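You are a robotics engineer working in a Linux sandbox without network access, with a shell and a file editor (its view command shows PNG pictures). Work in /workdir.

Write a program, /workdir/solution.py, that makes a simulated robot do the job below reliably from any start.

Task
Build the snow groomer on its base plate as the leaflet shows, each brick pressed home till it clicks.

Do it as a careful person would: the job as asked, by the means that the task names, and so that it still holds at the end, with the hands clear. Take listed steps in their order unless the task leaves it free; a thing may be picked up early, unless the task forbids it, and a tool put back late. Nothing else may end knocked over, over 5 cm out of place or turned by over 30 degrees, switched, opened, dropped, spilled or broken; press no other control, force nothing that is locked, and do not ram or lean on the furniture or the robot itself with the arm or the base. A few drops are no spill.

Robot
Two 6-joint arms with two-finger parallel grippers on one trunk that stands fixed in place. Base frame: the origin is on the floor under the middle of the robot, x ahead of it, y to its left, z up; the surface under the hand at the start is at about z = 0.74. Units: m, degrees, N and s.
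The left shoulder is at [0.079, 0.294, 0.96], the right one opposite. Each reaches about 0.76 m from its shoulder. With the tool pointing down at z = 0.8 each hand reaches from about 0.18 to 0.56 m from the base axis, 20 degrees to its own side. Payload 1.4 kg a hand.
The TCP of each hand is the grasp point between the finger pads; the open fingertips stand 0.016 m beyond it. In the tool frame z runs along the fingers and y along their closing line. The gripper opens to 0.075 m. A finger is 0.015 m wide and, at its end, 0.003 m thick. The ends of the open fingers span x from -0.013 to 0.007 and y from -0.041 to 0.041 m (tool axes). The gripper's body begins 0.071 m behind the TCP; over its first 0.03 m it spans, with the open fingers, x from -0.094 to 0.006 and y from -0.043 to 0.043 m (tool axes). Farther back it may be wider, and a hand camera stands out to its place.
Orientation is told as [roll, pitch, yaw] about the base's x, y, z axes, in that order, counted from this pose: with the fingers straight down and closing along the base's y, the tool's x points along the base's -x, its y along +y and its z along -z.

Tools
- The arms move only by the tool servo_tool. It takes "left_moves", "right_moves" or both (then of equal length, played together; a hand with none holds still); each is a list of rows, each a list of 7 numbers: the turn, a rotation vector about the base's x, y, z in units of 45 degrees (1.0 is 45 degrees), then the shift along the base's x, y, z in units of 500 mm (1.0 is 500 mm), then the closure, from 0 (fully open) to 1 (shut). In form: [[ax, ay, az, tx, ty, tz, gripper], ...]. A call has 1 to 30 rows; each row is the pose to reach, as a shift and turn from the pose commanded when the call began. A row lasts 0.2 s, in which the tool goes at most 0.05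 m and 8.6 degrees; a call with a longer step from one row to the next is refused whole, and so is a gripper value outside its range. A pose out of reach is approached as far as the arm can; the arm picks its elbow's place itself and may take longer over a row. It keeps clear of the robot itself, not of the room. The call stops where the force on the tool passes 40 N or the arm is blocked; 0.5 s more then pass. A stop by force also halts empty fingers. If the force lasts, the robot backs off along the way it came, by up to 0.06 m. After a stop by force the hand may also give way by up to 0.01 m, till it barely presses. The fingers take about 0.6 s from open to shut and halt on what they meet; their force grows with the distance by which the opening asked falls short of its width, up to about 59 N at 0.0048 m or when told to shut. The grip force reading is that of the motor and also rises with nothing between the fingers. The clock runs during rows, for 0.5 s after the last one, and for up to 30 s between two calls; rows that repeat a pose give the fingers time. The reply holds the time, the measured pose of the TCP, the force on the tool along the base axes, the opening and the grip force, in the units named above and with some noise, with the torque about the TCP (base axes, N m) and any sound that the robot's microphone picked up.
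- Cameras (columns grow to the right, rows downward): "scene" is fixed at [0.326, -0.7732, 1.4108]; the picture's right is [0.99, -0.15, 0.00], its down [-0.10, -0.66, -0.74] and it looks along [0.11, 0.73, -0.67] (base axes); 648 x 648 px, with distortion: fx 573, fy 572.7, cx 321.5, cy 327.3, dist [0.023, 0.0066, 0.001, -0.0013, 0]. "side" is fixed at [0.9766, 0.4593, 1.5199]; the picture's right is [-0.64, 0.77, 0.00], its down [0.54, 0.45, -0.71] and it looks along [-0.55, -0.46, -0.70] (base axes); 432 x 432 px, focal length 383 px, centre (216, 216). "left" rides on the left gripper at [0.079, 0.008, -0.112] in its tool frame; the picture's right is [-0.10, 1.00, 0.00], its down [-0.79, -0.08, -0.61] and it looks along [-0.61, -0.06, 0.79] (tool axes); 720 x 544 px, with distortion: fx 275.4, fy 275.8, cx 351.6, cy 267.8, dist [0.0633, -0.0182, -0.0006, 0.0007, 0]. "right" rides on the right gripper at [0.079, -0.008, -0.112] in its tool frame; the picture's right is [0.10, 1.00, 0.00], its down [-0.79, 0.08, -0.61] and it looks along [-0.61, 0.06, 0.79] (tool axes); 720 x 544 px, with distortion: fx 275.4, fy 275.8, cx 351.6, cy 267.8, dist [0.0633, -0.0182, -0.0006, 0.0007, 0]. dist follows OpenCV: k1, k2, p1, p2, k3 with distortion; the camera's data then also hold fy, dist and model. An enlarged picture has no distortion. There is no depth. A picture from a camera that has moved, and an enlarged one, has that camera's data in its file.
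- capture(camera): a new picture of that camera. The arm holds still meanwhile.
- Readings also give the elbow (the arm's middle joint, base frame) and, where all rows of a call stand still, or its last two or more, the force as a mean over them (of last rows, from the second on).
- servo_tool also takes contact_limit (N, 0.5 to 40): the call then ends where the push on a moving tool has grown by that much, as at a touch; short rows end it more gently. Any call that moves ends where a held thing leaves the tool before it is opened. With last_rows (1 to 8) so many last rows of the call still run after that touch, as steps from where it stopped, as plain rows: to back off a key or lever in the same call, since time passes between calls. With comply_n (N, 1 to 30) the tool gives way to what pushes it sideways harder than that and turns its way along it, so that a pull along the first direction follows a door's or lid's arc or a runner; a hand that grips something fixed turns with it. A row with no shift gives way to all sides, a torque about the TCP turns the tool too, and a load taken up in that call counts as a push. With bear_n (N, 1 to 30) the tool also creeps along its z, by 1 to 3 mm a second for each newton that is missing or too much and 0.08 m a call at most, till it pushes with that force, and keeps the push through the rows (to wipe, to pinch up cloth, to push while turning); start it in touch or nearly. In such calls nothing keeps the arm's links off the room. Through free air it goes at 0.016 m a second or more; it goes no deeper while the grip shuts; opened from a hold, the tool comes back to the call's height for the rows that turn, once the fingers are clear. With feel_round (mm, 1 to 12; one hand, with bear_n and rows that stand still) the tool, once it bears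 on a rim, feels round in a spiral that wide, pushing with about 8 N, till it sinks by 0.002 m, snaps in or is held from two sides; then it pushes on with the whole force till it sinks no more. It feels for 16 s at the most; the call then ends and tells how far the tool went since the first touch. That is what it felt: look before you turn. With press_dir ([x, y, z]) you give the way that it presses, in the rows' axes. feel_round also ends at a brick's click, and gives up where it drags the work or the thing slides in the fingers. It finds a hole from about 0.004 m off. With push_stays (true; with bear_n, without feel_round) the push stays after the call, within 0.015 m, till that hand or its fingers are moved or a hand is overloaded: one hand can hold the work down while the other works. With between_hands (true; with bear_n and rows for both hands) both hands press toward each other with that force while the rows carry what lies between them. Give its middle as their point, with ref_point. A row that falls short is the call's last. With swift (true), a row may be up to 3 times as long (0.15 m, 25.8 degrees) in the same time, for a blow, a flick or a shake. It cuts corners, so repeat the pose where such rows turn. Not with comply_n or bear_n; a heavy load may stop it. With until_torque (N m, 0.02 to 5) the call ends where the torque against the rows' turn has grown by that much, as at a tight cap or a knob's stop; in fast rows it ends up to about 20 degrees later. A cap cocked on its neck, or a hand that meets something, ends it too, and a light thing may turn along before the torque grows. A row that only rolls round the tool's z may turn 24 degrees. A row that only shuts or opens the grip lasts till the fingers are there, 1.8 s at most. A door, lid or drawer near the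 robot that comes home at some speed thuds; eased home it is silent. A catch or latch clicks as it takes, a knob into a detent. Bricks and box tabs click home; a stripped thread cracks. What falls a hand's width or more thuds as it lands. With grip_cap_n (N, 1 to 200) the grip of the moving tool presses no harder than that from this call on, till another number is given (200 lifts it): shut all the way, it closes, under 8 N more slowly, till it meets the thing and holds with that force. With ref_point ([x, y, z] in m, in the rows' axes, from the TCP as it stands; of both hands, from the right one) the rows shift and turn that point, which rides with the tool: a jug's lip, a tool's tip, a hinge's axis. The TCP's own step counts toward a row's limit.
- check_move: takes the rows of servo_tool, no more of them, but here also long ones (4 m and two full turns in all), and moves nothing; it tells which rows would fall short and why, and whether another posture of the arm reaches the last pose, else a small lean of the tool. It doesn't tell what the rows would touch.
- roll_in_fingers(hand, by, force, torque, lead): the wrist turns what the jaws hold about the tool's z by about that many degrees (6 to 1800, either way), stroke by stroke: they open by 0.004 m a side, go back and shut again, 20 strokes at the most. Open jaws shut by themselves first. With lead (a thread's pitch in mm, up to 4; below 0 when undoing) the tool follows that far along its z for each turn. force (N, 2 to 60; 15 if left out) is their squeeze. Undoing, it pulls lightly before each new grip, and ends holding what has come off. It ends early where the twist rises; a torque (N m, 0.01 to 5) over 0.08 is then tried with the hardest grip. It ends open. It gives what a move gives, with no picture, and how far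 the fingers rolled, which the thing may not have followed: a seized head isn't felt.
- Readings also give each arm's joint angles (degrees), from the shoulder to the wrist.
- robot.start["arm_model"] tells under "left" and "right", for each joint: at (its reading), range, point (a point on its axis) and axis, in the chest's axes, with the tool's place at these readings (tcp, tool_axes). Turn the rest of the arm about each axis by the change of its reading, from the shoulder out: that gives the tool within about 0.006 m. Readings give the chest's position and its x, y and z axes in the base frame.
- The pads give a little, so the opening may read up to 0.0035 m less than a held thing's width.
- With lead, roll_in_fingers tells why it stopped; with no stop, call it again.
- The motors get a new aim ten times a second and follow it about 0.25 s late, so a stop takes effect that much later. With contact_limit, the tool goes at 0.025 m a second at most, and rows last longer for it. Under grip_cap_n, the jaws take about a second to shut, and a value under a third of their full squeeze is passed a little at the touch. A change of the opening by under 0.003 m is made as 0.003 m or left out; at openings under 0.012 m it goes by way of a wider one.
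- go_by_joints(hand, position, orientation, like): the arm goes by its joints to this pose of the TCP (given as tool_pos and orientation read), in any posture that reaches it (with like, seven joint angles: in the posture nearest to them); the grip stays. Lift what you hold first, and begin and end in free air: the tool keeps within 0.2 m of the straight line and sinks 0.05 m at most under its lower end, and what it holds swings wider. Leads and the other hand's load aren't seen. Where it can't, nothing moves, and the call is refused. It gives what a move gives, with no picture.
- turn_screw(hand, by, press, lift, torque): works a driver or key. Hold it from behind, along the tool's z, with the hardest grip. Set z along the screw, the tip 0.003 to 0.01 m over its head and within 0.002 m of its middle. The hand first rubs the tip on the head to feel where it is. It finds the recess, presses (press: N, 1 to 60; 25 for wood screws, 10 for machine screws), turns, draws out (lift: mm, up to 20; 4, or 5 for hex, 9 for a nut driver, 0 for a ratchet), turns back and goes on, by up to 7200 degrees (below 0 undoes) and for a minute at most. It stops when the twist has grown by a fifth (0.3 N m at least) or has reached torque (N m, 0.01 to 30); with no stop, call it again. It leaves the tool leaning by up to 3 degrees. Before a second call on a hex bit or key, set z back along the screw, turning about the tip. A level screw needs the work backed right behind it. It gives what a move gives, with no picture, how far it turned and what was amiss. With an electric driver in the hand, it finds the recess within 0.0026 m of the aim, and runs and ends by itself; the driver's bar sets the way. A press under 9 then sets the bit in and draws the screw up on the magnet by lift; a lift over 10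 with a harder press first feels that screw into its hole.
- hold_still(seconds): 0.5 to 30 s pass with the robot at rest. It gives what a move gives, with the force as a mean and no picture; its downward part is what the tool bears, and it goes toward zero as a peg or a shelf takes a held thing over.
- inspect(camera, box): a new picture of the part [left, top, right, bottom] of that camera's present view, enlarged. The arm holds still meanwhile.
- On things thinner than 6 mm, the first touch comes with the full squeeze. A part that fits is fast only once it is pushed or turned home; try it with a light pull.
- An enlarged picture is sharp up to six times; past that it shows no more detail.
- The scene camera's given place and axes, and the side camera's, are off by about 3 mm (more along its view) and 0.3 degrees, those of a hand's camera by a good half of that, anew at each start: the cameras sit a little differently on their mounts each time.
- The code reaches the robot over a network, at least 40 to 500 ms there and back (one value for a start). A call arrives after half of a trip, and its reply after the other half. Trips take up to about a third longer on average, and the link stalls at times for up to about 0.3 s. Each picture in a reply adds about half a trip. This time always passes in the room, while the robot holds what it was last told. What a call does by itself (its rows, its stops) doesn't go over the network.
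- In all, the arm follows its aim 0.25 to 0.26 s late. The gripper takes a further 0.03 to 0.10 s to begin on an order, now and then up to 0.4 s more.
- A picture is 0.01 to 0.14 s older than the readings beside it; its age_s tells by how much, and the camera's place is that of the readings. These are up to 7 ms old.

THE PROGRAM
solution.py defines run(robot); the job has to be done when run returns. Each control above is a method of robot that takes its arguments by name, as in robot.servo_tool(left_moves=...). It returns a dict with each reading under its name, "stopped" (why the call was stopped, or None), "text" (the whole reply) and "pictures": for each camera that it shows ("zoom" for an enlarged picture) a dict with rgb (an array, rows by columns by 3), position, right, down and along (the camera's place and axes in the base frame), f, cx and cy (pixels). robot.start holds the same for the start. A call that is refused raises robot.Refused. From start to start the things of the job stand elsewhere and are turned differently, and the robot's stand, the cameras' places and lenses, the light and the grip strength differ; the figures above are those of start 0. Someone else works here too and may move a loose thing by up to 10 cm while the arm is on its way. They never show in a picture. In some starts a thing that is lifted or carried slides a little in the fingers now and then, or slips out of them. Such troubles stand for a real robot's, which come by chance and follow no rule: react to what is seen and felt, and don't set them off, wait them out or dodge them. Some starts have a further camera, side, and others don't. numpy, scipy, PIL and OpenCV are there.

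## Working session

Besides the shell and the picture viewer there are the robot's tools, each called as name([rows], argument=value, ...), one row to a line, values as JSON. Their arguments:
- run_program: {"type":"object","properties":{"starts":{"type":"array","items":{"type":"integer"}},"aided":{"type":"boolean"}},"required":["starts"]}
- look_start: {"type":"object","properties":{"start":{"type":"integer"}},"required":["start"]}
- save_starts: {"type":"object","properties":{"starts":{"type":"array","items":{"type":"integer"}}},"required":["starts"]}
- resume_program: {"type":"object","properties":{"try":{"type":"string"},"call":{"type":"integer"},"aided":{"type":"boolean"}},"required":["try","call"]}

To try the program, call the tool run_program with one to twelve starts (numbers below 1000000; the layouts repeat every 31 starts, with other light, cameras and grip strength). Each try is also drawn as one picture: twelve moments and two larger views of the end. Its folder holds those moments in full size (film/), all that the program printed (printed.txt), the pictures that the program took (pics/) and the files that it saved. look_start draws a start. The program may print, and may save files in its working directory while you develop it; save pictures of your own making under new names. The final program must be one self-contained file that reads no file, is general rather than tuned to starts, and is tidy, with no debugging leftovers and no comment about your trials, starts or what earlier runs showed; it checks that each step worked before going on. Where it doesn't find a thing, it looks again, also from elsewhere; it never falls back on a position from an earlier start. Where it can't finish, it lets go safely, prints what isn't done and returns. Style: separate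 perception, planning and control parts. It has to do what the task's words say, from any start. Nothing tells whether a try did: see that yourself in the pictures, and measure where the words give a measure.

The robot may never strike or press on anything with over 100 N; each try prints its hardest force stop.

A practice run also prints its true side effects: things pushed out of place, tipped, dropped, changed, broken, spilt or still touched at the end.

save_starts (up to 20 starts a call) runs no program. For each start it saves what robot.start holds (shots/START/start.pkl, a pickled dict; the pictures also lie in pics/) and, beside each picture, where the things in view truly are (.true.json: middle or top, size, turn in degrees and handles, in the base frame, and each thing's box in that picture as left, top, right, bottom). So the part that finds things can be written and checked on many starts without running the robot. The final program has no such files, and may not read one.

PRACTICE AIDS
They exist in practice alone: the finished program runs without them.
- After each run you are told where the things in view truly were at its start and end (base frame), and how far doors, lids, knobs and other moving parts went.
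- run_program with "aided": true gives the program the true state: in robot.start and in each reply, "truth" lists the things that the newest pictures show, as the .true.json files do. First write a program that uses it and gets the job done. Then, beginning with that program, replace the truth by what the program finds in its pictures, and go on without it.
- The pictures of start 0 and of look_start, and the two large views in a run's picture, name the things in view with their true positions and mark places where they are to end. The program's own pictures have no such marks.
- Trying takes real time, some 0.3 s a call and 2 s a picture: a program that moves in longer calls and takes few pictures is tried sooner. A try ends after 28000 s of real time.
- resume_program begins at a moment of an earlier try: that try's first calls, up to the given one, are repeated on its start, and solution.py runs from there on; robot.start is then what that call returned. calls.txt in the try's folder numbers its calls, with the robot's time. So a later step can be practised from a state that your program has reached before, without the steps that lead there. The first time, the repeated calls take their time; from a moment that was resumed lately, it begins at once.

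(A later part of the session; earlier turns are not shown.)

```bash
cd /workdir; cat src/f_plan.py
```

```text
# ======================================================================================
# Planning: what is where, and how much room it leaves
# ======================================================================================

@dataclass(eq=False)
class Brick:
    shape: Shape
    pose: np.ndarray
    shades: list = field(default_factory=list)
    astray: bool = False        # it doesn't stand upright on the mat

    @property
    def toppled(self):
        return tilt_of(self.pose) > 0.7

    @property
    def rest(self):
        """The pose in which it would stand on the origin."""
        return self.shape.settled(self.pose[:3, :3]) if self.toppled else np.eye(4)


class Mat:
    """The part of the table that has been seen to be bare mat, with the holes that things make filled in."""

    CELL = 0.005

    def __init__(self):
        axes = [np.arange(low, high, self.CELL) for low, high in WORK_AREA.T]
        self.cells = np.stack(np.meshgrid(*axes, indexing="ij"), -1)
        self.seen = np.zeros(self.cells.shape[:2], bool)
        self.inset = np.zeros(self.seen.shape)

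    def add(self, view, colours, table):
        points = np.dstack([self.cells, np.full(self.seen.shape, table)])
        pixels = view.project(points)
        self.seen |= morph(view.inside(pixels) & view.at(colours.mat, pixels), cv2.MORPH_OPEN, 3)
        whole = morph(np.pad(self.seen, 40), cv2.MORPH_CLOSE, 0.17 / self.CELL)
        self.inset = cv2.distanceTransform(whole.astype(np.uint8), cv2.DIST_L2, 5)[40:-40, 40:-40] * self.CELL

    def depth(self, points):
        """How far inside the mat's edge the points are."""
        index = np.round((points[..., :2] - WORK_AREA[0]) / self.CELL).astype(int).clip(0, np.array(self.seen.shape) - 1)
        return self.inset[index[..., 0], index[..., 1]]


class World:
    """What the robot knows of the table and the things on it."""

    def __init__(self):
        self.table, self.mat = TABLE, Mat()
        self.plate, self.plate_lost = None, False
        self.loose, self.built, self.in_hand = [], [], None
        self.dropped = []       # bricks that got away, with the poses that they last had
        self.disturbed = False  # bricks may have fallen over

    def model(self, without=None):
        """The plate and what is built on it, in the plate's frame."""
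        return alone(BASE_PLATE) + [(seat.shape, seat.pose) for seat in self.built if seat is not without]

    def bricks(self, without=None):
        return [(brick.shape, brick.pose) for brick in self.loose if brick is not without]

    def things(self, without=None):
        model = [] if self.plate is None else [(shape, self.plate @ pose) for shape, pose in self.model(without)]
        return model + self.bricks(without)

    def to_build(self):
        return [seat for seat in LEAFLET if seat not in self.built]

    def missing(self):
        """The shapes that are still needed and whose places aren't known."""
        shapes = [seat.shape for seat in self.to_build()]
        for brick in filter(None, self.loose + [self.in_hand]):
            shapes.remove(brick.shape)
        return shapes

    def add(self, finds):
        """Takes in the finds that stand for missing bricks, best first."""
        for find in sorted(finds, key=lambda find: -find.score):
            fitting = [shape for shape in self.missing() if alike(shape, find.shape)]
            if fitting and all(gap(brick.pose, find.pose)[0] > 0.014 for brick in self.loose):
                self.loose.append(Brick(fitting[0], find.pose, [find.shade]))
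                self.place(self.loose[-1], find.pose)
        self.name_by_shade()

    def lookalikes(self):
        """The loose bricks that only their shade tells apart."""
        return [brick for brick in self.loose if alike(brick.shape, GREY_2X4)]

    def name_by_shade(self):
        bricks = self.lookalikes()
        shapes = [shape for shape in self.missing() + [brick.shape for brick in bricks] if alike(shape, GREY_2X4)]
        if bricks:
            misfit = np.subtract.outer([np.median(b.shades) for b in bricks], [SHADES[s.colour] for s in shapes]) ** 2
            for i, j in zip(*linear_sum_assignment(misfit * [[min(len(b.shades), 5)] for b in bricks])):
                bricks[i].shape = shapes[j]

    def level(self, pose):
        """The pose as it must be for a thing that stands on the table."""
        return upright(*pose[:2, 3], self.table, yaw_of(pose))

    def bears(self, shape, pose):
        """Whether a brick with this pose would rest on the table or on something that stands there."""
        points = apply(pose, shape.points)
        return -0.005 < max(Blocks(self.things()).lift(points, 1e-4), self.table - points[:, 2].min()) < 0.007

    def place(self, brick, pose):
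        """Notes where a brick lies."""
        corners = apply(inv(self.plate) @ pose, brick.shape.corners)
        brick.astray = tilt_of(pose) > 0.12 or (abs(corners[:, :2]) < BASE_PLATE.half - 0.003).all(1).any()
        brick.pose = pose if brick.astray else self.level(pose)


class Blocks:
    """Upright boxes that stand for things, two for each: one for its body and one for its studs."""

    def __init__(self, things):
        rows = []
        for shape, pose in things:
            if tilt_of(pose) < 0.08:
                low, high = shape.studs.min(0), shape.studs.max(0)
                x, y, top = apply(pose, (low + high) / 2)
                rows.append([*pose[:2, 3], yaw_of(pose), *shape.half, top])
                rows.append([x, y, yaw_of(pose), *((high - low)[:2] / 2 + STUD_RADIUS), top + STUD_HEIGHT])
            else:
                points = apply(pose, shape.outline)
                centre, sides, angle = cv2.minAreaRect(points[:, :2].astype(np.float32))
                rows += [[*centre, np.radians(angle), sides[0] / 2, sides[1] / 2, points[:, 2].max()]] * 2
        rows = np.array(rows).reshape(-1, 6)
        self.centre, self.yaw, self.half, self.top = rows[:, :2], rows[:, 2], rows[:, 3:5], rows[:, 5]

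    def beside(self, points):
        """The level distance from each point to each box."""
        x, y = np.moveaxis(points[..., None, :2] - self.centre, -1, 0)
        cos, sin = np.cos(self.yaw), np.sin(self.yaw)
        return np.hypot(np.maximum(abs(x * cos + y * sin) - self.half[:, 0], 0),
                        np.maximum(abs(y * cos - x * sin) - self.half[:, 1], 0))

    def room(self, points):
        """The distance, sideways or upward, from each point to each box."""
        return np.maximum(self.beside(points), points[..., 2:] - self.top)

    def lift(self, points, aside):
        """How far the points have to rise to be over every box that is within `aside` of them."""
        return np.where(self.beside(points) < aside, self.top - points[:, 2:], -1).max(initial=-1)


@functools.lru_cache(None)
def footing(shape):
    """Points all round the underside of a shape."""
    return shape.points[shape.on_body & (shape.points[:, 2] < 0.001)][::2]


def route(arm, start, goal, points, world, over):
    """Poses that take the hand up, across and down; `points` ride with the tool and pass over all things."""
    ends = arm.joints(np.array([start, goal]))
    if np.isnan(ends).any():
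        return [goal]
    count = 1 + int(max(gap(start, goal)[0] / 0.025, np.degrees(abs(ends[1] - ends[0]).max()) / 6))
    blocks, poses, needed = Blocks(world.things()), [], world.table + BRICK + STUD_HEIGHT + over
    for share in np.linspace(0, 1, count + 1):
        pose = arm.forward(ends[0] + share * (ends[1] - ends[0]))
        pose[2, 3] = start[2, 3] + share * (goal - start)[2, 3]
        swept = apply(pose, points)
        poses.append((pose, swept[:, 2].min()))
        needed = max(needed, swept[:, 2].min() + blocks.lift(swept, 0.02) + over)
    across = [within_reach(arm, raised(pose, max(0, needed - lowest))) for pose, lowest in poses]
    return across[:1] + across + across[-1:] + [goal]


def within_reach(arm, pose):
    """The pose itself, or the nearest one toward the arm's base that the arm reaches."""
    inward = unit(np.r_[arm.base - pose[:2, 3], 0])
    for distance in np.arange(0, 0.05, 0.004):
        if arm.margin(shifted(pose, inward * distance)) > 0:
            return shifted(pose, inward * distance)
    return pose


def stance(arm, azimuth, radius, height, tilt, spin=0):
    """A tool pose given round the arm's base; angles in degrees."""
    azimuth, tilt, spin = np.radians([azimuth, tilt, spin])
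    position = np.r_[arm.base + radius * np.array([np.cos(azimuth), np.sin(azimuth)]), TABLE + height]
    return frame(position, tool_rotation(azimuth, tilt) @ turn(UP * spin))


def calibration_poses(arm, plate, count):
    """Poses of widely differing joint angles from which the hand's camera has a clear view of the plate."""
    inward = -np.sign(arm.base[1])
    poses = np.array([stance(arm, inward * azimuth, *rest) for azimuth in (-25, 0, 20, 40)
                      for rest in itertools.product((0.22, 0.33, 0.44), (0.14, 0.24), (-15, 5, 25, 45), range(-90, 91, 30))])
    corners, good = apply(plate, BASE_PLATE.corners), []
    for pose in poses[arm.margin(poses) > 10]:
        camera = pose @ arm.true_mount
        x, y, z = apply(inv(camera), corners).T
        sight = camera[:3, 3] - plate[:3, 3]
        if (z > 0.05).all() and (abs(x / z) < 1.0).all() and (abs(y / z + 0.5) < 0.33).all() \
                and unit(sight)[2] > 0.4 and apply(pose, HAND)[:, 2].min() > TABLE + 0.12:
            good.append(pose)
    if not good:
        return []
    joints = arm.joints(np.array(good)) * [1, 1, 1, 1, 1, 0.4]
    chosen = [int(np.argmin([np.linalg.norm((pose - plate)[:3, 3]) for pose in good]))]
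    while len(chosen) < min(count, len(good)):
        chosen.append(int(np.linalg.norm(joints[:, None] - joints[chosen], axis=2).min(1).argmax()))
    return [good[i] for i in sorted(chosen, key=lambda i: joints[i, 5])]
```

```bash
cd /workdir; cat src/j_job.py
```

```text
# ======================================================================================
# The job
# ======================================================================================

class Job:
    PATIENCE = 16       # mishaps before it gives up

    def __init__(self, robot):
        link = Link(robot)
        self.world = World()
        self.hands = [Hand(link, name, self.world) for name in ("right", "left")]
        self.fixed = [Camera(link, name) for name in ("scene", "side") if name in robot.start["pictures"]]
        self.planner = Planner([hand.model for hand in self.hands], self.world)
        self.active = self.hands[0]
        self.given_up = 0       # clicks that are missing in spite of pressing
        self.pops_seen = 0      # pops that have been seen to
        self.steps = collections.Counter()      # by the number of bricks that were built when they were taken

    def use(self, hand):
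        """Gives the table to one hand, or to none."""
        for other in self.hands:
            if other is not hand:
                other.park()
        self.active = hand or self.active
        return hand

    def calibrate(self):
        """Each hand looks at the plate from several postures, which tells where it truly is for given readings."""
        world, sightings = self.world, []

        def sight(hand, pose, wides):
            hand.go(pose, 0.06)
            wides.append(hand.look())
            found = find_plate(hand, wides[-1], world)
            if found:
                plate, view = found
                sightings.append(Sighting(hand.model, view.q, view.read, inv(view.pose) @ plate))
                world.plate = calibrate(sightings)
                world.table = world.plate[2, 3]
            return found

        views = [camera.lens for camera in self.fixed]
        for hand in self.hands:
            self.use(hand)
            wides, inward = [], -np.sign(hand.model.base[1])
            if not any(sight(hand, stance(hand.model, inward * azimuth, radius, 0.3, 25), wides)
                       for azimuth, radius in ((0, 0.22), (20, 0.3), (35, 0.36), (-15, 0.36))):
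                raise Mishap(f"the {hand} finds no base plate")
            for pose in calibration_poses(hand.model, world.plate, 5):
                sight(hand, pose, wides)
            hand.model.tips = find_fingertips(wides, hand.model.mount, hand.opening)
            world.plate = calibrate(sightings)
            hand.model.leeway = np.array([0.03, 0.03, 0.01, 0.02, 0.02, 0.2])
            self.look_round(hand, stance(hand.model, 0, 0.22, 0.32, 22), own_side=True)
            views += map(hand.placed, wides)
        if scatter(sightings, world.plate) > 0.005:
            raise Mishap("the sightings of the base plate don't agree")
        return views

    def compare_shades(self, views):
        """Glare and shadows mislead in any one view, so black, grey and white are told apart over many."""
        for view in views:
            for brick, shade in shades_in(view, self.world.lookalikes(), self.world.table).items():
                brick.shades.append(shade)
        self.world.name_by_shade()

    def look_round(self, camera, pose=None, own_side=False):
        """Brings the world up to date with what one camera sees."""
        world = self.world
        self.use(None if pose is None else camera)
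        if pose is not None:
            camera.go(pose, 0.04)
        wide = camera.look()
        colours = Colours(wide, world.table)
        world.mat.add(wide, colours, world.table)
        if world.plate_lost:
            found = find_plate(camera, wide, world)
            if not found:
                return
            world.plate, world.plate_lost, self.planner.site = world.level(found[0]), False, None
        world.loose[:] = [brick for brick in world.loose if not is_gone(wide, colours, brick.shape, brick.pose)]
        finds = find_bricks(camera, wide, colours, world, lambda spot: not own_side or spot[1] * camera.model.base[1] > -0.005)
        world.add(finds)

    def take_stock(self):
        """Looks from one place after another till the plate and all bricks that are still needed are found."""
        hands = sorted(self.hands, key=lambda hand: hand is not self.active)
        places = [(hand, stance(hand.model, 0, 0.22, 0.32, 22)) for hand in hands] + [(camera, None) for camera in self.fixed]
        places += [(hand, stance(hand.model, -np.sign(hand.model.base[1]) * azimuth, radius, height, tilt))
                   for radius, height, tilt in ((0.38, 0.24, 35), (0.24, 0.18, 5), (0.48, 0.16, 40))
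                   for hand in hands for azimuth in (25, -5, -30)]
        for camera, pose in places:
            self.look_round(camera, pose)
            if not self.world.plate_lost and not self.world.missing():
                return

    def face(self, point):
        """Takes the nearer hand to where it has a close view of that point."""
        hand = min(self.hands, key=lambda hand: np.linalg.norm(point[:2] - hand.model.base))
        x, y = point[:2] - hand.model.base
        radius = np.hypot(x, y)
        tilt = np.interp(radius, (0.42, 0.6), (0, 40))
        self.use(hand).set_opening(OPEN)
        hand.go(stance(hand.model, np.degrees(np.arctan2(y, x)), np.clip(radius - 0.05 - 0.00175 * tilt, 0.2, 0.58), 0.11, tilt))
        return hand

    def seek_dropped(self):
        """Looks for a brick that got away near where it last was."""
        world = self.world
        brick = world.dropped.pop()
        hand = self.face(brick.pose[:3, 3])
        for reach in (0.04, 0.1):
            view = hand.look(brick.pose[:3, 3] + box_points((-reach, -reach, -0.04), (reach, reach, 0)), 200)
            for find in find_strays(view, brick.shape, brick.pose, world):
                if world.bears(brick.shape, find.pose):
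                    world.place(brick, find.pose)
                    world.loose.append(brick)
                    return

    def hand_for(self, hold):
        return self.use(next(hand for hand in self.hands if hand.model is hold.arm))

    def carry_out(self, step):
        hand, grasp = self.hand_for(step.hold), step.hold.grasp
        if step.brick is None:
            hand.drag(grasp, step.goal)
        elif not grasp.width:
            hand.rake(step.brick, grasp, step.goal)
        elif step.seat:
            hand.pick(step.brick, grasp)
            Insertion(hand, step.seat, step.goal).run()
        else:
            if step.brick.toppled:
                self.planner.shun(step)     # should it fall back, another way is tried
            hand.pick(step.brick, grasp)
            self.put(hand, step.goal)

    def put(self, hand, goal):
        try:
            hand.put(goal)
        except Mishap:
            if hand.load:
                self.planner.bad_spots = np.r_[self.planner.bad_spots, [goal[:3, 3]]]
            raise

    def set_aside(self, hand):
        load = hand.load
        grasp = replace(load.grasp, pose=inv(load.held), approach=inv(load.held))
        load.brick.pose = shifted(load.brick.pose, (hand.pose - load.brick.pose)[:3, 3] * [1, 1, 0])
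        step = self.planner.set_aside(load.brick, Hold(0, hand.model, grasp))
        if not step:
            raise Mishap(f"there is no room for the {load.brick.shape}")
        self.put(self.use(hand), step.goal)

    def press_home(self, allowed):
        """Presses on the newest brick, and on the others if it may be one of them, till only so many clicks are missing."""
        built, link = self.world.built, self.active.link
        any_of_them = link.pops > self.pops_seen or allowed < self.given_up
        for seat in built[::-1] if any_of_them else built[-1:]:
            for hold in self.planner.tamps(seat)[:5 if seat is built[-1] else 2]:
                if self.active.unclicked > allowed:
                    self.hand_for(hold).tamp(hold.grasp)
            if self.active.unclicked > self.given_up and seat is built[-1]:
                self.active.check_seat(seat)
        self.given_up, self.pops_seen = max(self.active.unclicked, 0), link.pops

    def look_closer(self):
        """Makes sure of where the bricks for the next seat are; from afar they may seem out of reach."""
        for brick in [b for b in self.world.loose if b.shape is self.world.to_build()[0].shape]:
            self.face(brick.pose[:3, 3]).locate_brick(brick, brick.pose, 0.02)

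    def recover(self, doubt):
        """Frees the hands and makes sure of where things are."""
        world = self.world
        if world.plate_lost:
            self.take_stock()
        for hand in self.hands:
            if hand.load:
                self.set_aside(hand)
        while world.dropped:
            self.seek_dropped()
        if doubt or any(seat.shape in world.missing() for seat in world.to_build()[:1]):
            self.take_stock()

    def plan(self):
        step = self.planner.next_step()
        if step is None:
            self.look_closer()
            step = self.planner.next_step()
        if step is None:
            self.world.loose[:] = [brick for brick in self.world.loose if not brick.astray]
        return step

    def build(self):
        world, doubt, mishaps, dead_ends = self.world, False, 0, 0
        world.disturbed = True
        while self.steps[len(world.built)] < self.PATIENCE + 8:
            self.steps[len(world.built)] += 1
            step = None
            try:
                self.recover(doubt)
                doubt = False
                self.given_up = min(self.given_up, max(self.active.unclicked, 0))
                allowed = self.given_up if world.to_build() else 0
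                if self.active.unclicked > allowed:
                    self.press_home(allowed)
                if not world.to_build():
                    return
                step = self.plan()
                dead_ends = dead_ends + 1 if step is None else 0
                if step is None:
                    raise Mishap("no way on is seen")
                self.carry_out(step)
            except Mishap as mishap:
                print(mishap)
                doubt, mishaps = not isinstance(mishap, OutOfReach), mishaps + 1
                if step:
                    self.planner.shun(step)
                if mishaps > self.PATIENCE or dead_ends > 1:
                    return

    def prepare(self):
        for _ in range(3):
            try:
                views = self.calibrate()
                if self.world.missing():
                    self.take_stock()
                self.compare_shades(views)
                return True
            except Mishap as mishap:
                print(mishap)
        return False

    def finish(self):
        """Frees the hands, takes them away and tells what isn't done."""
        for hand in self.hands:
            try:
                if hand.load:
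                    hand.lower(raised(hand.pose, self.world.table - (hand.pose @ hand.load.held)[2, 3]), 0)
                    hand.put_down()
                hand.park()
            except Mishap as mishap:
                print(mishap)
        for seat in self.world.to_build():
            print(f"not done: the {seat.shape} of step {seat.step}")
        if self.active.unclicked > 0:
            print(f"not done: {self.active.unclicked} of the bricks on the plate didn't click")

    def run(self):
        if self.prepare():
            self.build()
        self.finish()


def run(robot):
    Job(robot).run()
```

```bash
cd /workdir; cat src/i_work.py
```

```text
# ======================================================================================
# Control: taking, setting down and pressing home
# ======================================================================================

FIRM, HARD, HARDEST = (18, 30), (36,), (46,)    # steps of a push, N; the robot's own limit cuts the last one short


def step_against(miss):
    """The step that makes up for a miss across the arm. A small one wouldn't get through the play of the joints."""
    return -np.sign(miss) * max(0.85 * abs(miss), 0.0006) * (abs(miss) > 0.00035)


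@dataclass
class Load:
    brick: Brick
    grasp: Grasp
    seeming: np.ndarray     # the brick's pose in the tool's frame as pictures show it
    score: float = 1.0
    seen: bool = True
    amends: np.ndarray = 0.0    # the shift from there to where a touch has shown it to be

    @property
    def held(self):
        return shifted(self.seeming, self.amends)


class Hand(Arm):
    """An arm with its skills. Each looks before it acts, checks the outcome and raises Mishap if that is wrong."""

    FADING = (0, 0.5, 1, 1)

    def __init__(self, link, name, world):
        super().__init__(link, name)
        self.world, self.load, self.parked = world, None, False

    def hold(self, load):
        self.load, self.world.in_hand = load, load and load.brick

    def mounted(self, view):
        view = super().mounted(view)
        if self.load:
            view.hand_mask |= covered(view, [(self.load.brick.shape, view.tool @ self.load.held)], 0.003)
        return view

    # ---- getting about

    def checked(self, reply):
        if self.load and ("left the tool" in reply["text"] or self.opening < self.load.grasp.width - 0.006):
            brick = self.load.brick
            brick.pose = self.pose @ self.load.held
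            self.world.dropped.append(brick)
            self.hold(None)
            raise Mishap(f"the {brick.shape} slipped out of the {self}")
        return reply

    def go(self, goal, over=0.012):
        """Goes up, across and down to the goal, clear of all known things."""
        points = hand_points(0.03, OPEN)
        if self.load:
            shape = self.load.brick.shape
            points = np.r_[points, apply(self.load.held, np.r_[footing(shape), shape.outline])]
        self.parked = False
        poses = route(self.model, self.pose, goal, points, self.world, over)
        if self.checked(self.move(*poses, row_shift=0.026 if self.load else self.ROW_SHIFT))["stopped"]:
            raise Mishap(f"the {self} was stopped on its way")

    def park(self):
        if not self.parked:
            self.go(stance(self.model, 25 * np.sign(self.model.base[1]), 0.24, 0.26, 15), 0.04)
            self.parked = True

    def rise(self, height):
        """Goes straight up. What is left of a push takes up part of the way, so it goes on till it is there."""
        goal = within_reach(self.model, raised(self.pose, height))
        for _ in range(5):
            self.checked(self.move(goal, row_shift=0.015))
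            if (goal - self.pose)[2, 3] < 0.003:
                break

    def ease(self, point):
        """Takes a push through that point off, down to a light touch."""
        for _ in range(3):
            self.checked(self.lean(self.pushing(3, point)))
            if self.force[2] < 7:
                break

    def lower(self, goal, short):
        """Goes down to the goal gently; tells whether something held it up by more than `short`."""
        for limit in (10, 18):
            if not self.checked(self.move(goal, row_shift=0.005, contact_limit=limit))["stopped"] or self.force[2] > 6:
                break
        return (self.pose - goal)[2, 3] > short

    # ---- taking

    def aim(self, pose, grasp, locate):
        """Hovers over a thing till a look confirms where it is; returns its pose as this hand sees it."""
        over = 0.016 if grasp.touch else 0.028
        self.set_opening(grasp.opening)
        self.go(raised(pose @ grasp.approach, over + 0.008))
        for span in (0.016, 0.005, 0.004):
            pose = locate(pose, span)
            if reach_margin(self.model, pose @ grasp.approach) < 0.5:
                raise OutOfReach(f"the {self} doesn't reach far enough")
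            hover = raised(pose @ grasp.approach, over)
            if span < 0.01 and np.linalg.norm((hover - self.pose)[:2, 3]) < 0.003:
                break
            self.move(hover)
        return pose

    def straddle(self, pose, grasp, locate):
        """Sets the fingertips down on the face beside two rows of studs; returns the thing's pose then.

        They push only once the studs are between them, since a push on its rim would tip a brick over."""
        rest, over = pose, STUD_HEIGHT + 0.003
        self.move(raised(pose @ grasp.approach, over), row_shift=0.005)
        for _ in range(14):
            pose = locate(slid(rest, pose), 0.004)
            target = slid(rest, pose) @ grasp.approach
            miss, height = (self.pose - target)[:3, 3], (self.pose - pose @ grasp.approach)[2, 3]
            down = (target - self.aimed)[2, 3]
            if height < 0.0031 and abs(miss @ target[:3, 1]) < 0.0025 and np.linalg.norm(miss[:2]) < 0.0035:
                if grasp.width > PITCH:
                    self.grip(grasp.width + 0.001)
                self.steer(raised(self.aimed, down - 0.0025), row_shift=0.002)
                return slid(rest, pose)
            if height < STUD_HEIGHT + 0.0006:
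                self.steer(raised(self.aimed, down + over + 0.001), row_shift=0.004)
            elif abs(miss @ target[:3, 1]) > 0.0011 or np.linalg.norm(miss[:2]) > 0.0022:
                self.move(shifted(raised(target, over), miss * [0.1, 0.1, 0]), row_shift=0.004)
            else:
                self.move(raised(self.pose, 0.0008 - miss[2]), row_shift=0.003)
        self.rise(0.03)
        raise Mishap(f"the {self} doesn't get its fingertips down beside the studs")

    def take(self, pose, grasp, locate):
        """Shuts the fingers on a thing that `locate` finds near this pose; returns its pose in the tool's frame."""
        pose = self.aim(pose, grasp, locate)
        if grasp.touch:
            pose = self.straddle(pose, grasp, locate)
        elif self.lower(pose @ grasp.approach, 0.0045):
            self.rise(0.03)
            raise Mishap(f"the {self} touched something on its way down")
        self.grip(0)
        width = self.opening
        if not -0.0042 < width - grasp.width < 0.002:
            self.grip(grasp.opening)
            self.rise(0.035)
            raise Mishap(f"the {self} shut at {width * 1000:.0f} mm instead of {grasp.width * 1000:.0f} mm")
        held = inv(self.pose) @ pose @ grasp.approach @ inv(grasp.pose)
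        held[1, 3] = inv(grasp.pose)[1, 3]
        return held

    def locate_brick(self, brick, pose, span):
        """Looks for a loose brick within `span` of this pose; returns its pose as this hand sees it."""
        world, shape = self.world, brick.shape
        around = box_points((-1, -1, 0), (1, 1, 0), 3) * (span + 0.004)
        view = self.look((apply(pose, shape.outline)[:, None] + around).reshape(-1, 3), 150)
        pose, score = fit_near(view, shape, pose, span, world.things(brick))
        if score < 0.45:
            world.loose.remove(brick)
            raise Mishap(f"the {shape} isn't where it was")
        world.place(brick, pose)
        return pose

    def pick(self, brick, grasp):
        held = self.take(brick.pose, grasp, functools.partial(self.locate_brick, brick))
        self.world.loose.remove(brick)
        self.hold(Load(brick, grasp, held))
        self.rise(0.03)
        self.measure_load()

    def measure_load(self):
        """Measures how the brick sits in the fingers. Only a close view tells its distance well."""
        load = self.load
        view = self.look(apply(self.pose @ load.held, load.brick.shape.outline * 1.3))
        seeming, score = fit_held(view, load.brick.shape, load.seeming, load.score)
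        load.seen = score > 0.35
        if load.seen:
            load.seeming, load.score = seeming, score

    def look_at_load(self, more):
        """A view of the brick in the fingers and of further points; it is measured anew if it has slid."""
        load = self.load
        view = self.look(np.r_[apply(self.pose @ load.held, load.brick.shape.outline * 1.3), more], 150)
        if not (load.seen and sits_as_before(view, load.brick.shape, load.seeming)):
            self.measure_load()
        return view

    def rake(self, brick, grasp, goal):
        """Draws a brick over the mat with a light push of the fingertips on a stud; it is then to be looked for."""
        shift = (goal - brick.pose)[:3, 3]
        pose = self.aim(brick.pose, grasp, functools.partial(self.locate_brick, brick))
        self.world.loose.remove(brick)
        self.world.dropped.append(replace(brick, pose=goal))
        self.lower(pose @ grasp.pose, 0)
        self.bear(3, 7)
        self.steer(shifted(self.aimed, shift), row_shift=0.004, bear_n=3, press_dir=(-UP).tolist())
        self.rise(0.035)

    # ---- setting down

    def let_go(self, opening, meanwhile=()):
        """Opens, while the command goes through those given, and rises."""
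        self.hold(None)
        self.set_opening(opening)
        if self.play(meanwhile or [self.command])["stopped"]:
            self.grip(opening)
        if self.opening < opening - 0.002:
            self.grip(self.opening)         # fingers that strain against studs would lift the plate
        self.rise(0.042)

    def let_go_pushing(self, opening, point):
        """Opens as a firm push fades. With no push on a brick, the least strain in the arm would prise it off."""
        for _ in range(2):
            if self.force[2] > 19:
                self.checked(self.press(12, point))
        free = raised(self.read, 0.00012 * max(self.force[2], 0))
        self.let_go(opening, [between(self.command, free, share) for share in self.FADING])

    def put_down(self):
        load = self.load
        self.checked(self.bear(4, 7))
        falls = load.brick.toppled      # and has to be looked for once it has come to rest
        self.world.place(load.brick, self.pose @ load.held)
        (self.world.dropped if falls else self.world.loose).append(load.brick)
        self.let_go(load.grasp.opening)

    def put(self, goal):
        self.go(raised(goal, 0.03) @ inv(self.load.held))
        self.measure_load()
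        if self.lower(goal @ inv(self.load.held), 0.01):
            self.rise(0.03)
            raise Mishap(f"something is in the way of the {self.load.brick.shape}")
        self.put_down()

    # ---- the plate

    def locate_plate(self, guesses, span, view=None, others=()):
        world = self.world
        view = view or self.look(apply(guesses[0], BASE_PLATE.corners * 1.2), 300)
        pose, score = fit_model(view, world.model(), guesses, [*others, *world.bricks()], span)
        world.plate_lost = score < (0.5 if span > 0.004 else 0.35)
        if world.plate_lost:
            raise Mishap("the base plate isn't where it was")
        world.plate = world.level(pose)
        return pose

    def track_plate(self, pose, span):
        return self.locate_plate([pose], 0.6 * span)

    def drag(self, grasp, goal):
        """Slides the plate over the mat by two rows of its studs."""
        world = self.world
        held = self.take(world.plate, grasp, self.track_plate)
        slack = raised(inv(world.plate) @ self.pose @ held, -0.001)
        reply = self.steer(*(plate_path(world.plate, goal, 9)[1:] @ slack @ inv(held)), row_shift=0.012)
        world.plate = world.level(self.pose @ held)
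        self.ease(self.pose[:3, 3])
        self.let_go(grasp.opening)
        self.locate_plate([world.plate], 0.008)
        if reply["stopped"]:
            raise Mishap("the base plate didn't slide all the way")

    # ---- the model

    @property
    def unclicked(self):
        return len(self.world.built) - self.link.bricks_home

    def tamp(self, poke):
        """Presses on the model's studs with the fingertips, harder and harder, till no click is missing."""
        target = self.aim(self.world.plate, poke, self.track_plate) @ poke.pose
        self.move(raised(target, -0.004), row_shift=0.005)
        spot = fingertip(self.pose)
        for force in FIRM + HARD + HARDEST:
            if self.unclicked > 0 and gap(self.pose, target)[0] < 0.008 + 0.0003 * self.force[2]:
                self.press(force, spot)
        self.ease(spot)
        self.rise(0.04)

    def check_seat(self, seat):
        """Looks at the model. A brick that hasn't clicked and plainly isn't in its seat counts as loose again."""
        world = self.world
        self.grip(OPEN)
        view = self.look(apply(world.plate, BASE_PLATE.corners * 1.2), 300)
        plate = self.locate_plate([world.plate], 0.009, view)
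        others = [(shape, plate @ pose) for shape, pose in world.model(seat)] + world.bricks()
        pose = elsewhere(view, seat.shape, plate @ seat.pose, others)
        if pose is not None:
            world.built.remove(seat)
            world.dropped.append(Brick(seat.shape, pose))
            raise Mishap(f"the {seat.shape} isn't in its seat")


class Insertion:
    """Brings the brick in a hand over its place, lines it up by sight and presses it onto the studs."""

    HOVER = STUD_HEIGHT + 0.003
    NEAR, WIDE = 0.003, 0.009       # how far from where it is thought to be the plate is looked for
    TOUCH = 2.0                     # N; under a harder push the brick drags the plate instead of sliding on it
    PAST = 0.0009                   # how far past its place a stroke takes the brick
    AIMS = np.array([0, 0, 0, 6, -6, 0, 10, -10, 0]) / 10000      # how far beside its place, rub by rub
    LANDINGS, LOOKS = 2, 8

    def __init__(self, hand, seat, place):
        self.hand, self.world, self.seat, self.place = hand, hand.world, seat, place
        self.load, self.plate = hand.load, hand.world.plate
        self.rest = self.plate @ place      # the place as it showed while nothing touched the model
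        self.touching, self.home_before, self.clicks_before = False, hand.link.bricks_home, hand.link.clicks
        self.side = 1                       # whether the brick is being rubbed out or in

    @property
    def clicked(self):
        return self.hand.link.bricks_home > self.home_before

    @property
    def brick(self):
        return self.hand.pose @ self.load.held

    @property
    def target(self):
        """The place as it is with the plate flat on the mat, though the brick may be rocking or lifting that."""
        return slid(self.rest, self.plate @ self.place)

    def tool_for(self, shift):
        """The tool's pose with the brick shifted so from its place, in the plate's axes."""
        return self.plate @ shifted(self.place, shift) @ inv(self.load.held)

    def measure(self, span=NEAR):
        """Looks at brick and plate in one picture; returns the brick's pose from its place."""
        reach, rim = (0.045, BASE_PLATE.half) if span == self.NEAR else (0.2, BASE_PLATE.half + 0.02)
        around = (self.place[:2, 3] + box_points((-reach, -reach), (reach, reach))).clip(-rim, rim)
        view = self.hand.look_at_load(apply(self.plate, np.c_[around, [THIN] * len(around)]))
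        if not self.load.seen:
            raise Mishap(f"the {self.seat.shape} doesn't show in the {self.hand} as it should")
        brick, guesses = view.tool @ self.load.held, [self.plate]
        if self.touching:       # the arm bends under a push, and the plate may have gone along with the brick
            bent = (inv(self.plate @ self.place) @ brick)[2, 3] - STUD_HEIGHT
            guesses += [raised(self.plate, bent)] * bool(abs(bent) > 0.0015) + [raised(brick, -0.002) @ inv(self.place)]
        self.plate = self.hand.locate_plate(guesses, span, view, [(self.seat.shape, brick)])
        if not self.touching:
            self.rest = self.plate @ self.place
        return inv(self.plate @ self.place) @ brick

    def measure_in_touch(self):
        try:
            return self.measure()
        except Mishap:
            return self.measure(self.WIDE)

    def offset(self, error):
        """How far sideways this pose takes the brick's worst socket from its stud."""
        sockets = self.seat.shape.studs * [1, 1, 0]
        return np.linalg.norm((apply(error, sockets) - sockets)[:, :2], axis=1).max()

    def seems_caught(self, error):
        """Whether the studs' rims seem to have found the sockets, which lets the brick sink a little."""
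        return error[2, 3] < 0.0038 and self.offset(error) < 0.001 or error[2, 3] < 0.0044 and self.offset(error) < 0.00045

    def on_studs(self, error):
        return error[2, 3] < 0.0025 and self.offset(error) < 0.001 or error[2, 3] < 0.0034 and self.offset(error) < 0.0006

    def finger_room(self, opening):
        return spare_room(built_before(self.seat), self.place @ inv(self.load.held), self.load.grasp, opening).min()

    def way_in(self):
        """The shift at which the brick is over its neighbours and clear of their walls."""
        blocks, foot = built_before(self.seat), apply(raised(self.place, self.HOVER), footing(self.seat.shape))
        asides = sorted(box_points((-0.003, -0.003), (0.003, 0.003), 0.0029), key=np.linalg.norm)
        aside = max(asides, key=lambda a: min(blocks.room(foot + np.r_[a, 0]).min().round(4), 0.0028))
        return np.r_[aside, self.HOVER + max(blocks.lift(foot, 0.012), 0)]

    def approach(self):
        hand, shift = self.hand, self.way_in()
        hand.go(self.tool_for(shift + UP * 0.013))
        self.measure(self.WIDE)
        if self.finger_room(self.load.grasp.release) < -0.0015:
            raise Mishap(f"the {self.seat.shape} sits in the fingers so that they would meet the model")
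        for _ in range(3):
            if shift[2] > self.HOVER + 0.004:
                hand.checked(hand.move(self.tool_for(shift + UP * 0.004), row_shift=0.006))
                self.measure()
            if not hand.lower(self.tool_for(np.r_[shift[:2], self.HOVER]), 0.0045):
                return
            hand.rise(0.014)
            self.measure(self.WIDE)
        hand.rise(0.03)
        raise Mishap(f"the {self.seat.shape} touches something on its way in")

    @property
    def axes(self):
        """The ways out from the arm's base, across the arm, and up."""
        out = unit(np.r_[self.brick[:2, 3] - self.hand.model.base, 0])
        return np.array([out, np.cross(UP, out), UP])

    def amiss(self):
        """How far the brick is from its place, along the axes."""
        return self.axes @ (self.brick - self.plate @ self.place)[:3, 3]

    def lead(self):
        """How far the command is ahead of the brick, along the axes."""
        return self.axes @ (self.hand.aimed @ self.load.held - self.brick)[:3, 3]

    def askew(self):
        """The turn that the brick needs, as far as that is worth stirring the wrist."""
        needed = displacement(self.brick, self.target)[3:]
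        tilted = np.linalg.norm(needed[:2]) > np.radians(2.0 if self.touching else 1.0)
        return needed * [0.85 * tilted, 0.85 * tilted, self.offset(upright(0, 0, 0, needed[2])) > 0.0003]

    def nudge(self, shift, by=(0, 0, 0), row_shift=0.004):
        """Shifts the command along the axes and turns it about the brick."""
        hand, held = self.hand, self.load.held
        goal = displaced(hand.aimed @ held, np.r_[shift @ self.axes, by])
        hand.checked(hand.steer(goal @ inv(held), row_shift=row_shift))

    def line_up(self):
        """Lines the brick up just over its studs."""
        for look in range(1, self.LOOKS + 1):
            self.measure()
            if self.hand.model.margin(self.tool_for(0)) < 0:
                raise OutOfReach(f"the {self.hand} doesn't reach the place of the {self.seat.shape}")
            (out, across, height), by = self.amiss(), self.askew()
            if look == self.LOOKS or abs(across) < 0.0006 and abs(out) < 0.002 and not by.any():
                return
            self.nudge([-0.6 * out, step_against(across), 0.5 * (self.HOVER - height)], by)

    def touch_down(self):
        out, _, height = self.amiss()
        self.touching = True
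        self.nudge([-0.5 * out, 0, STUD_HEIGHT - height - 0.0018], row_shift=0.0015)

    def gauge(self):
        """Sight tells the distance of the smallest brick poorly, so it is stood on its stud, a little to one side."""
        hand, load, place = self.hand, self.load, self.place
        blocks, tool = built_before(self.seat), place @ inv(load.held)
        foot = apply(raised(place, STUD_HEIGHT), footing(self.seat.shape))
        points = np.r_[foot, apply(raised(tool, STUD_HEIGHT), hand_points(load.grasp.width, load.grasp.width))]
        asides = [0.003 * way for way in outward(np.arange(12) * np.pi / 6) if abs(way @ tool[:3, 1]) > 0.6]
        self.place = shifted(place, max(asides, key=lambda aside: blocks.room(points + aside + 0.003 * UP).min()))
        self.line_up()
        self.touching, free = True, max(hand.force[2], 0)
        for _ in range(8):
            self.nudge([0, 0, -0.0015], row_shift=0.0015)
            if hand.force[2] > free + 4:
                break
        high = self.measure()[2, 3] - STUD_HEIGHT
        sight = unit((load.held - hand.model.true_mount)[:3, 3])
        if abs(high) < 0.004:
            load.amends = load.amends - sight * high / (hand.pose[:3, :3] @ sight)[2]
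        self.place, self.touching = place, False
        hand.rise(0.005)

    def rub(self, aim):
        """Rubs the brick in and out over its place with a light touch, `aim` beside it; ends early if it sinks."""
        aside, by = step_against(self.amiss()[1] - aim), self.askew()
        for _ in range(3):
            out, _, height = self.amiss()
            if self.side * out > self.PAST or self.side * self.lead()[0] > 0.006:
                self.side = -self.side
            lacking = self.TOUCH - self.hand.force[2]
            down = 0.0004 * lacking + max(height - STUD_HEIGHT - 0.0003, 0) * (lacking > 0)
            stroke = self.side * (self.PAST + 0.0012) - out
            self.nudge(np.clip([stroke, aside, -down], [-0.004, -0.003, -0.0015], [0.004, 0.003, 0.001]), by, 0.0012)
            aside, by = 0, (0, 0, 0)
            if self.amiss()[2] < min(height - 0.0004, 0.0037):
                return

    def push(self, forces):
        for force in forces:
            if not self.clicked:
                self.hand.checked(self.hand.press(force, self.brick[:3, 3]))

    def rock(self):
        """Pushes on each side of the brick in turn, which takes down an edge that still stands up."""
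        reach = np.r_[np.minimum(0.65 * self.seat.shape.half, PITCH), 0]
        for side in ([0, 0, 0], [1, 0, 0], [-1, 0, 0], [0, 1, 0], [0, -1, 0]):
            if self.hand.link.clicks == self.clicks_before:
                self.hand.checked(self.hand.shift_push(HARD[0] - 2, apply(self.brick, side * reach)))

    def press_in(self):
        """Presses the brick down where it is; tells whether it went onto its studs."""
        if abs(self.lead()[0]) > 0.0015:
            self.nudge([-0.8 * self.lead()[0], 0, 0])
        self.push(FIRM)
        if self.clicked or self.on_studs(self.measure_in_touch()):
            self.push(HARD)
            self.rock()
            if self.hand.link.clicks > self.clicks_before or self.measure_in_touch()[2, 3] < 0.0036:
                return True
        self.hand.ease(self.brick[:3, 3])
        self.measure_in_touch()
        return False

    def seek(self):
        """Sets the brick down and rubs till it catches, then presses it in; tells whether that worked."""
        self.touch_down()
        near = 0        # for how many looks running the brick has stayed near its place
        for aim in (None, *self.AIMS):
            if aim is not None:
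                self.rub(aim)
            error = self.measure_in_touch()
            near = near + 1 if aim is not None and self.offset(error) < 0.001 else 0
            if self.seems_caught(error) or near > 1:
                if self.press_in():
                    return True
                near = 0
        return False

    def comes_off(self):
        """Lifts the brick a little; tells whether it came off the model. If not, it has lifted that too."""
        self.hand.rise(0.007)
        self.measure(self.WIDE)
        error = self.measure()
        self.touching = error[2, 3] < 0.0038 and self.offset(error) < 0.002
        return not self.touching

    def press_back(self, forces):
        """Presses down a brick that may be holding the model up."""
        self.nudge(self.axes @ (raised(self.target, 0.002) - self.brick)[:3, 3] - self.lead(), row_shift=0.003)
        self.push(forces)

    def engage(self):
        """Gets the brick's sockets onto the studs and pushes it down; tells whether that worked."""
        for _ in range(self.LANDINGS):
            if len(self.seat.shape.studs) == 1:
                self.gauge()
            self.line_up()
            if self.seek():
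                return True
            if not self.comes_off():
                self.press_back(FIRM + HARD)
                return True
        return False

    def run(self):
        hand, grasp = self.hand, self.load.grasp
        self.approach()
        try:
            engaged, sure = self.engage(), True
        except Mishap:
            if not (hand.load and self.touching):
                raise
            engaged, sure = True, False     # it may hold on the studs, and lifting it would lift the plate
            self.press_back(FIRM)
        if not engaged:
            hand.rise(0.04)
            raise Mishap(f"the {self.seat.shape} doesn't go onto its studs")
        self.world.plate = self.world.level(self.brick @ inv(self.place))
        hand.let_go_pushing(grasp.opening if self.finger_room(grasp.opening) > 0 else grasp.release, self.brick[:3, 3])
        self.world.built.append(self.seat)
        if sure or self.clicked:
            hand.locate_plate([self.world.plate], 0.009)
        else:
            hand.check_seat(self.seat)
```

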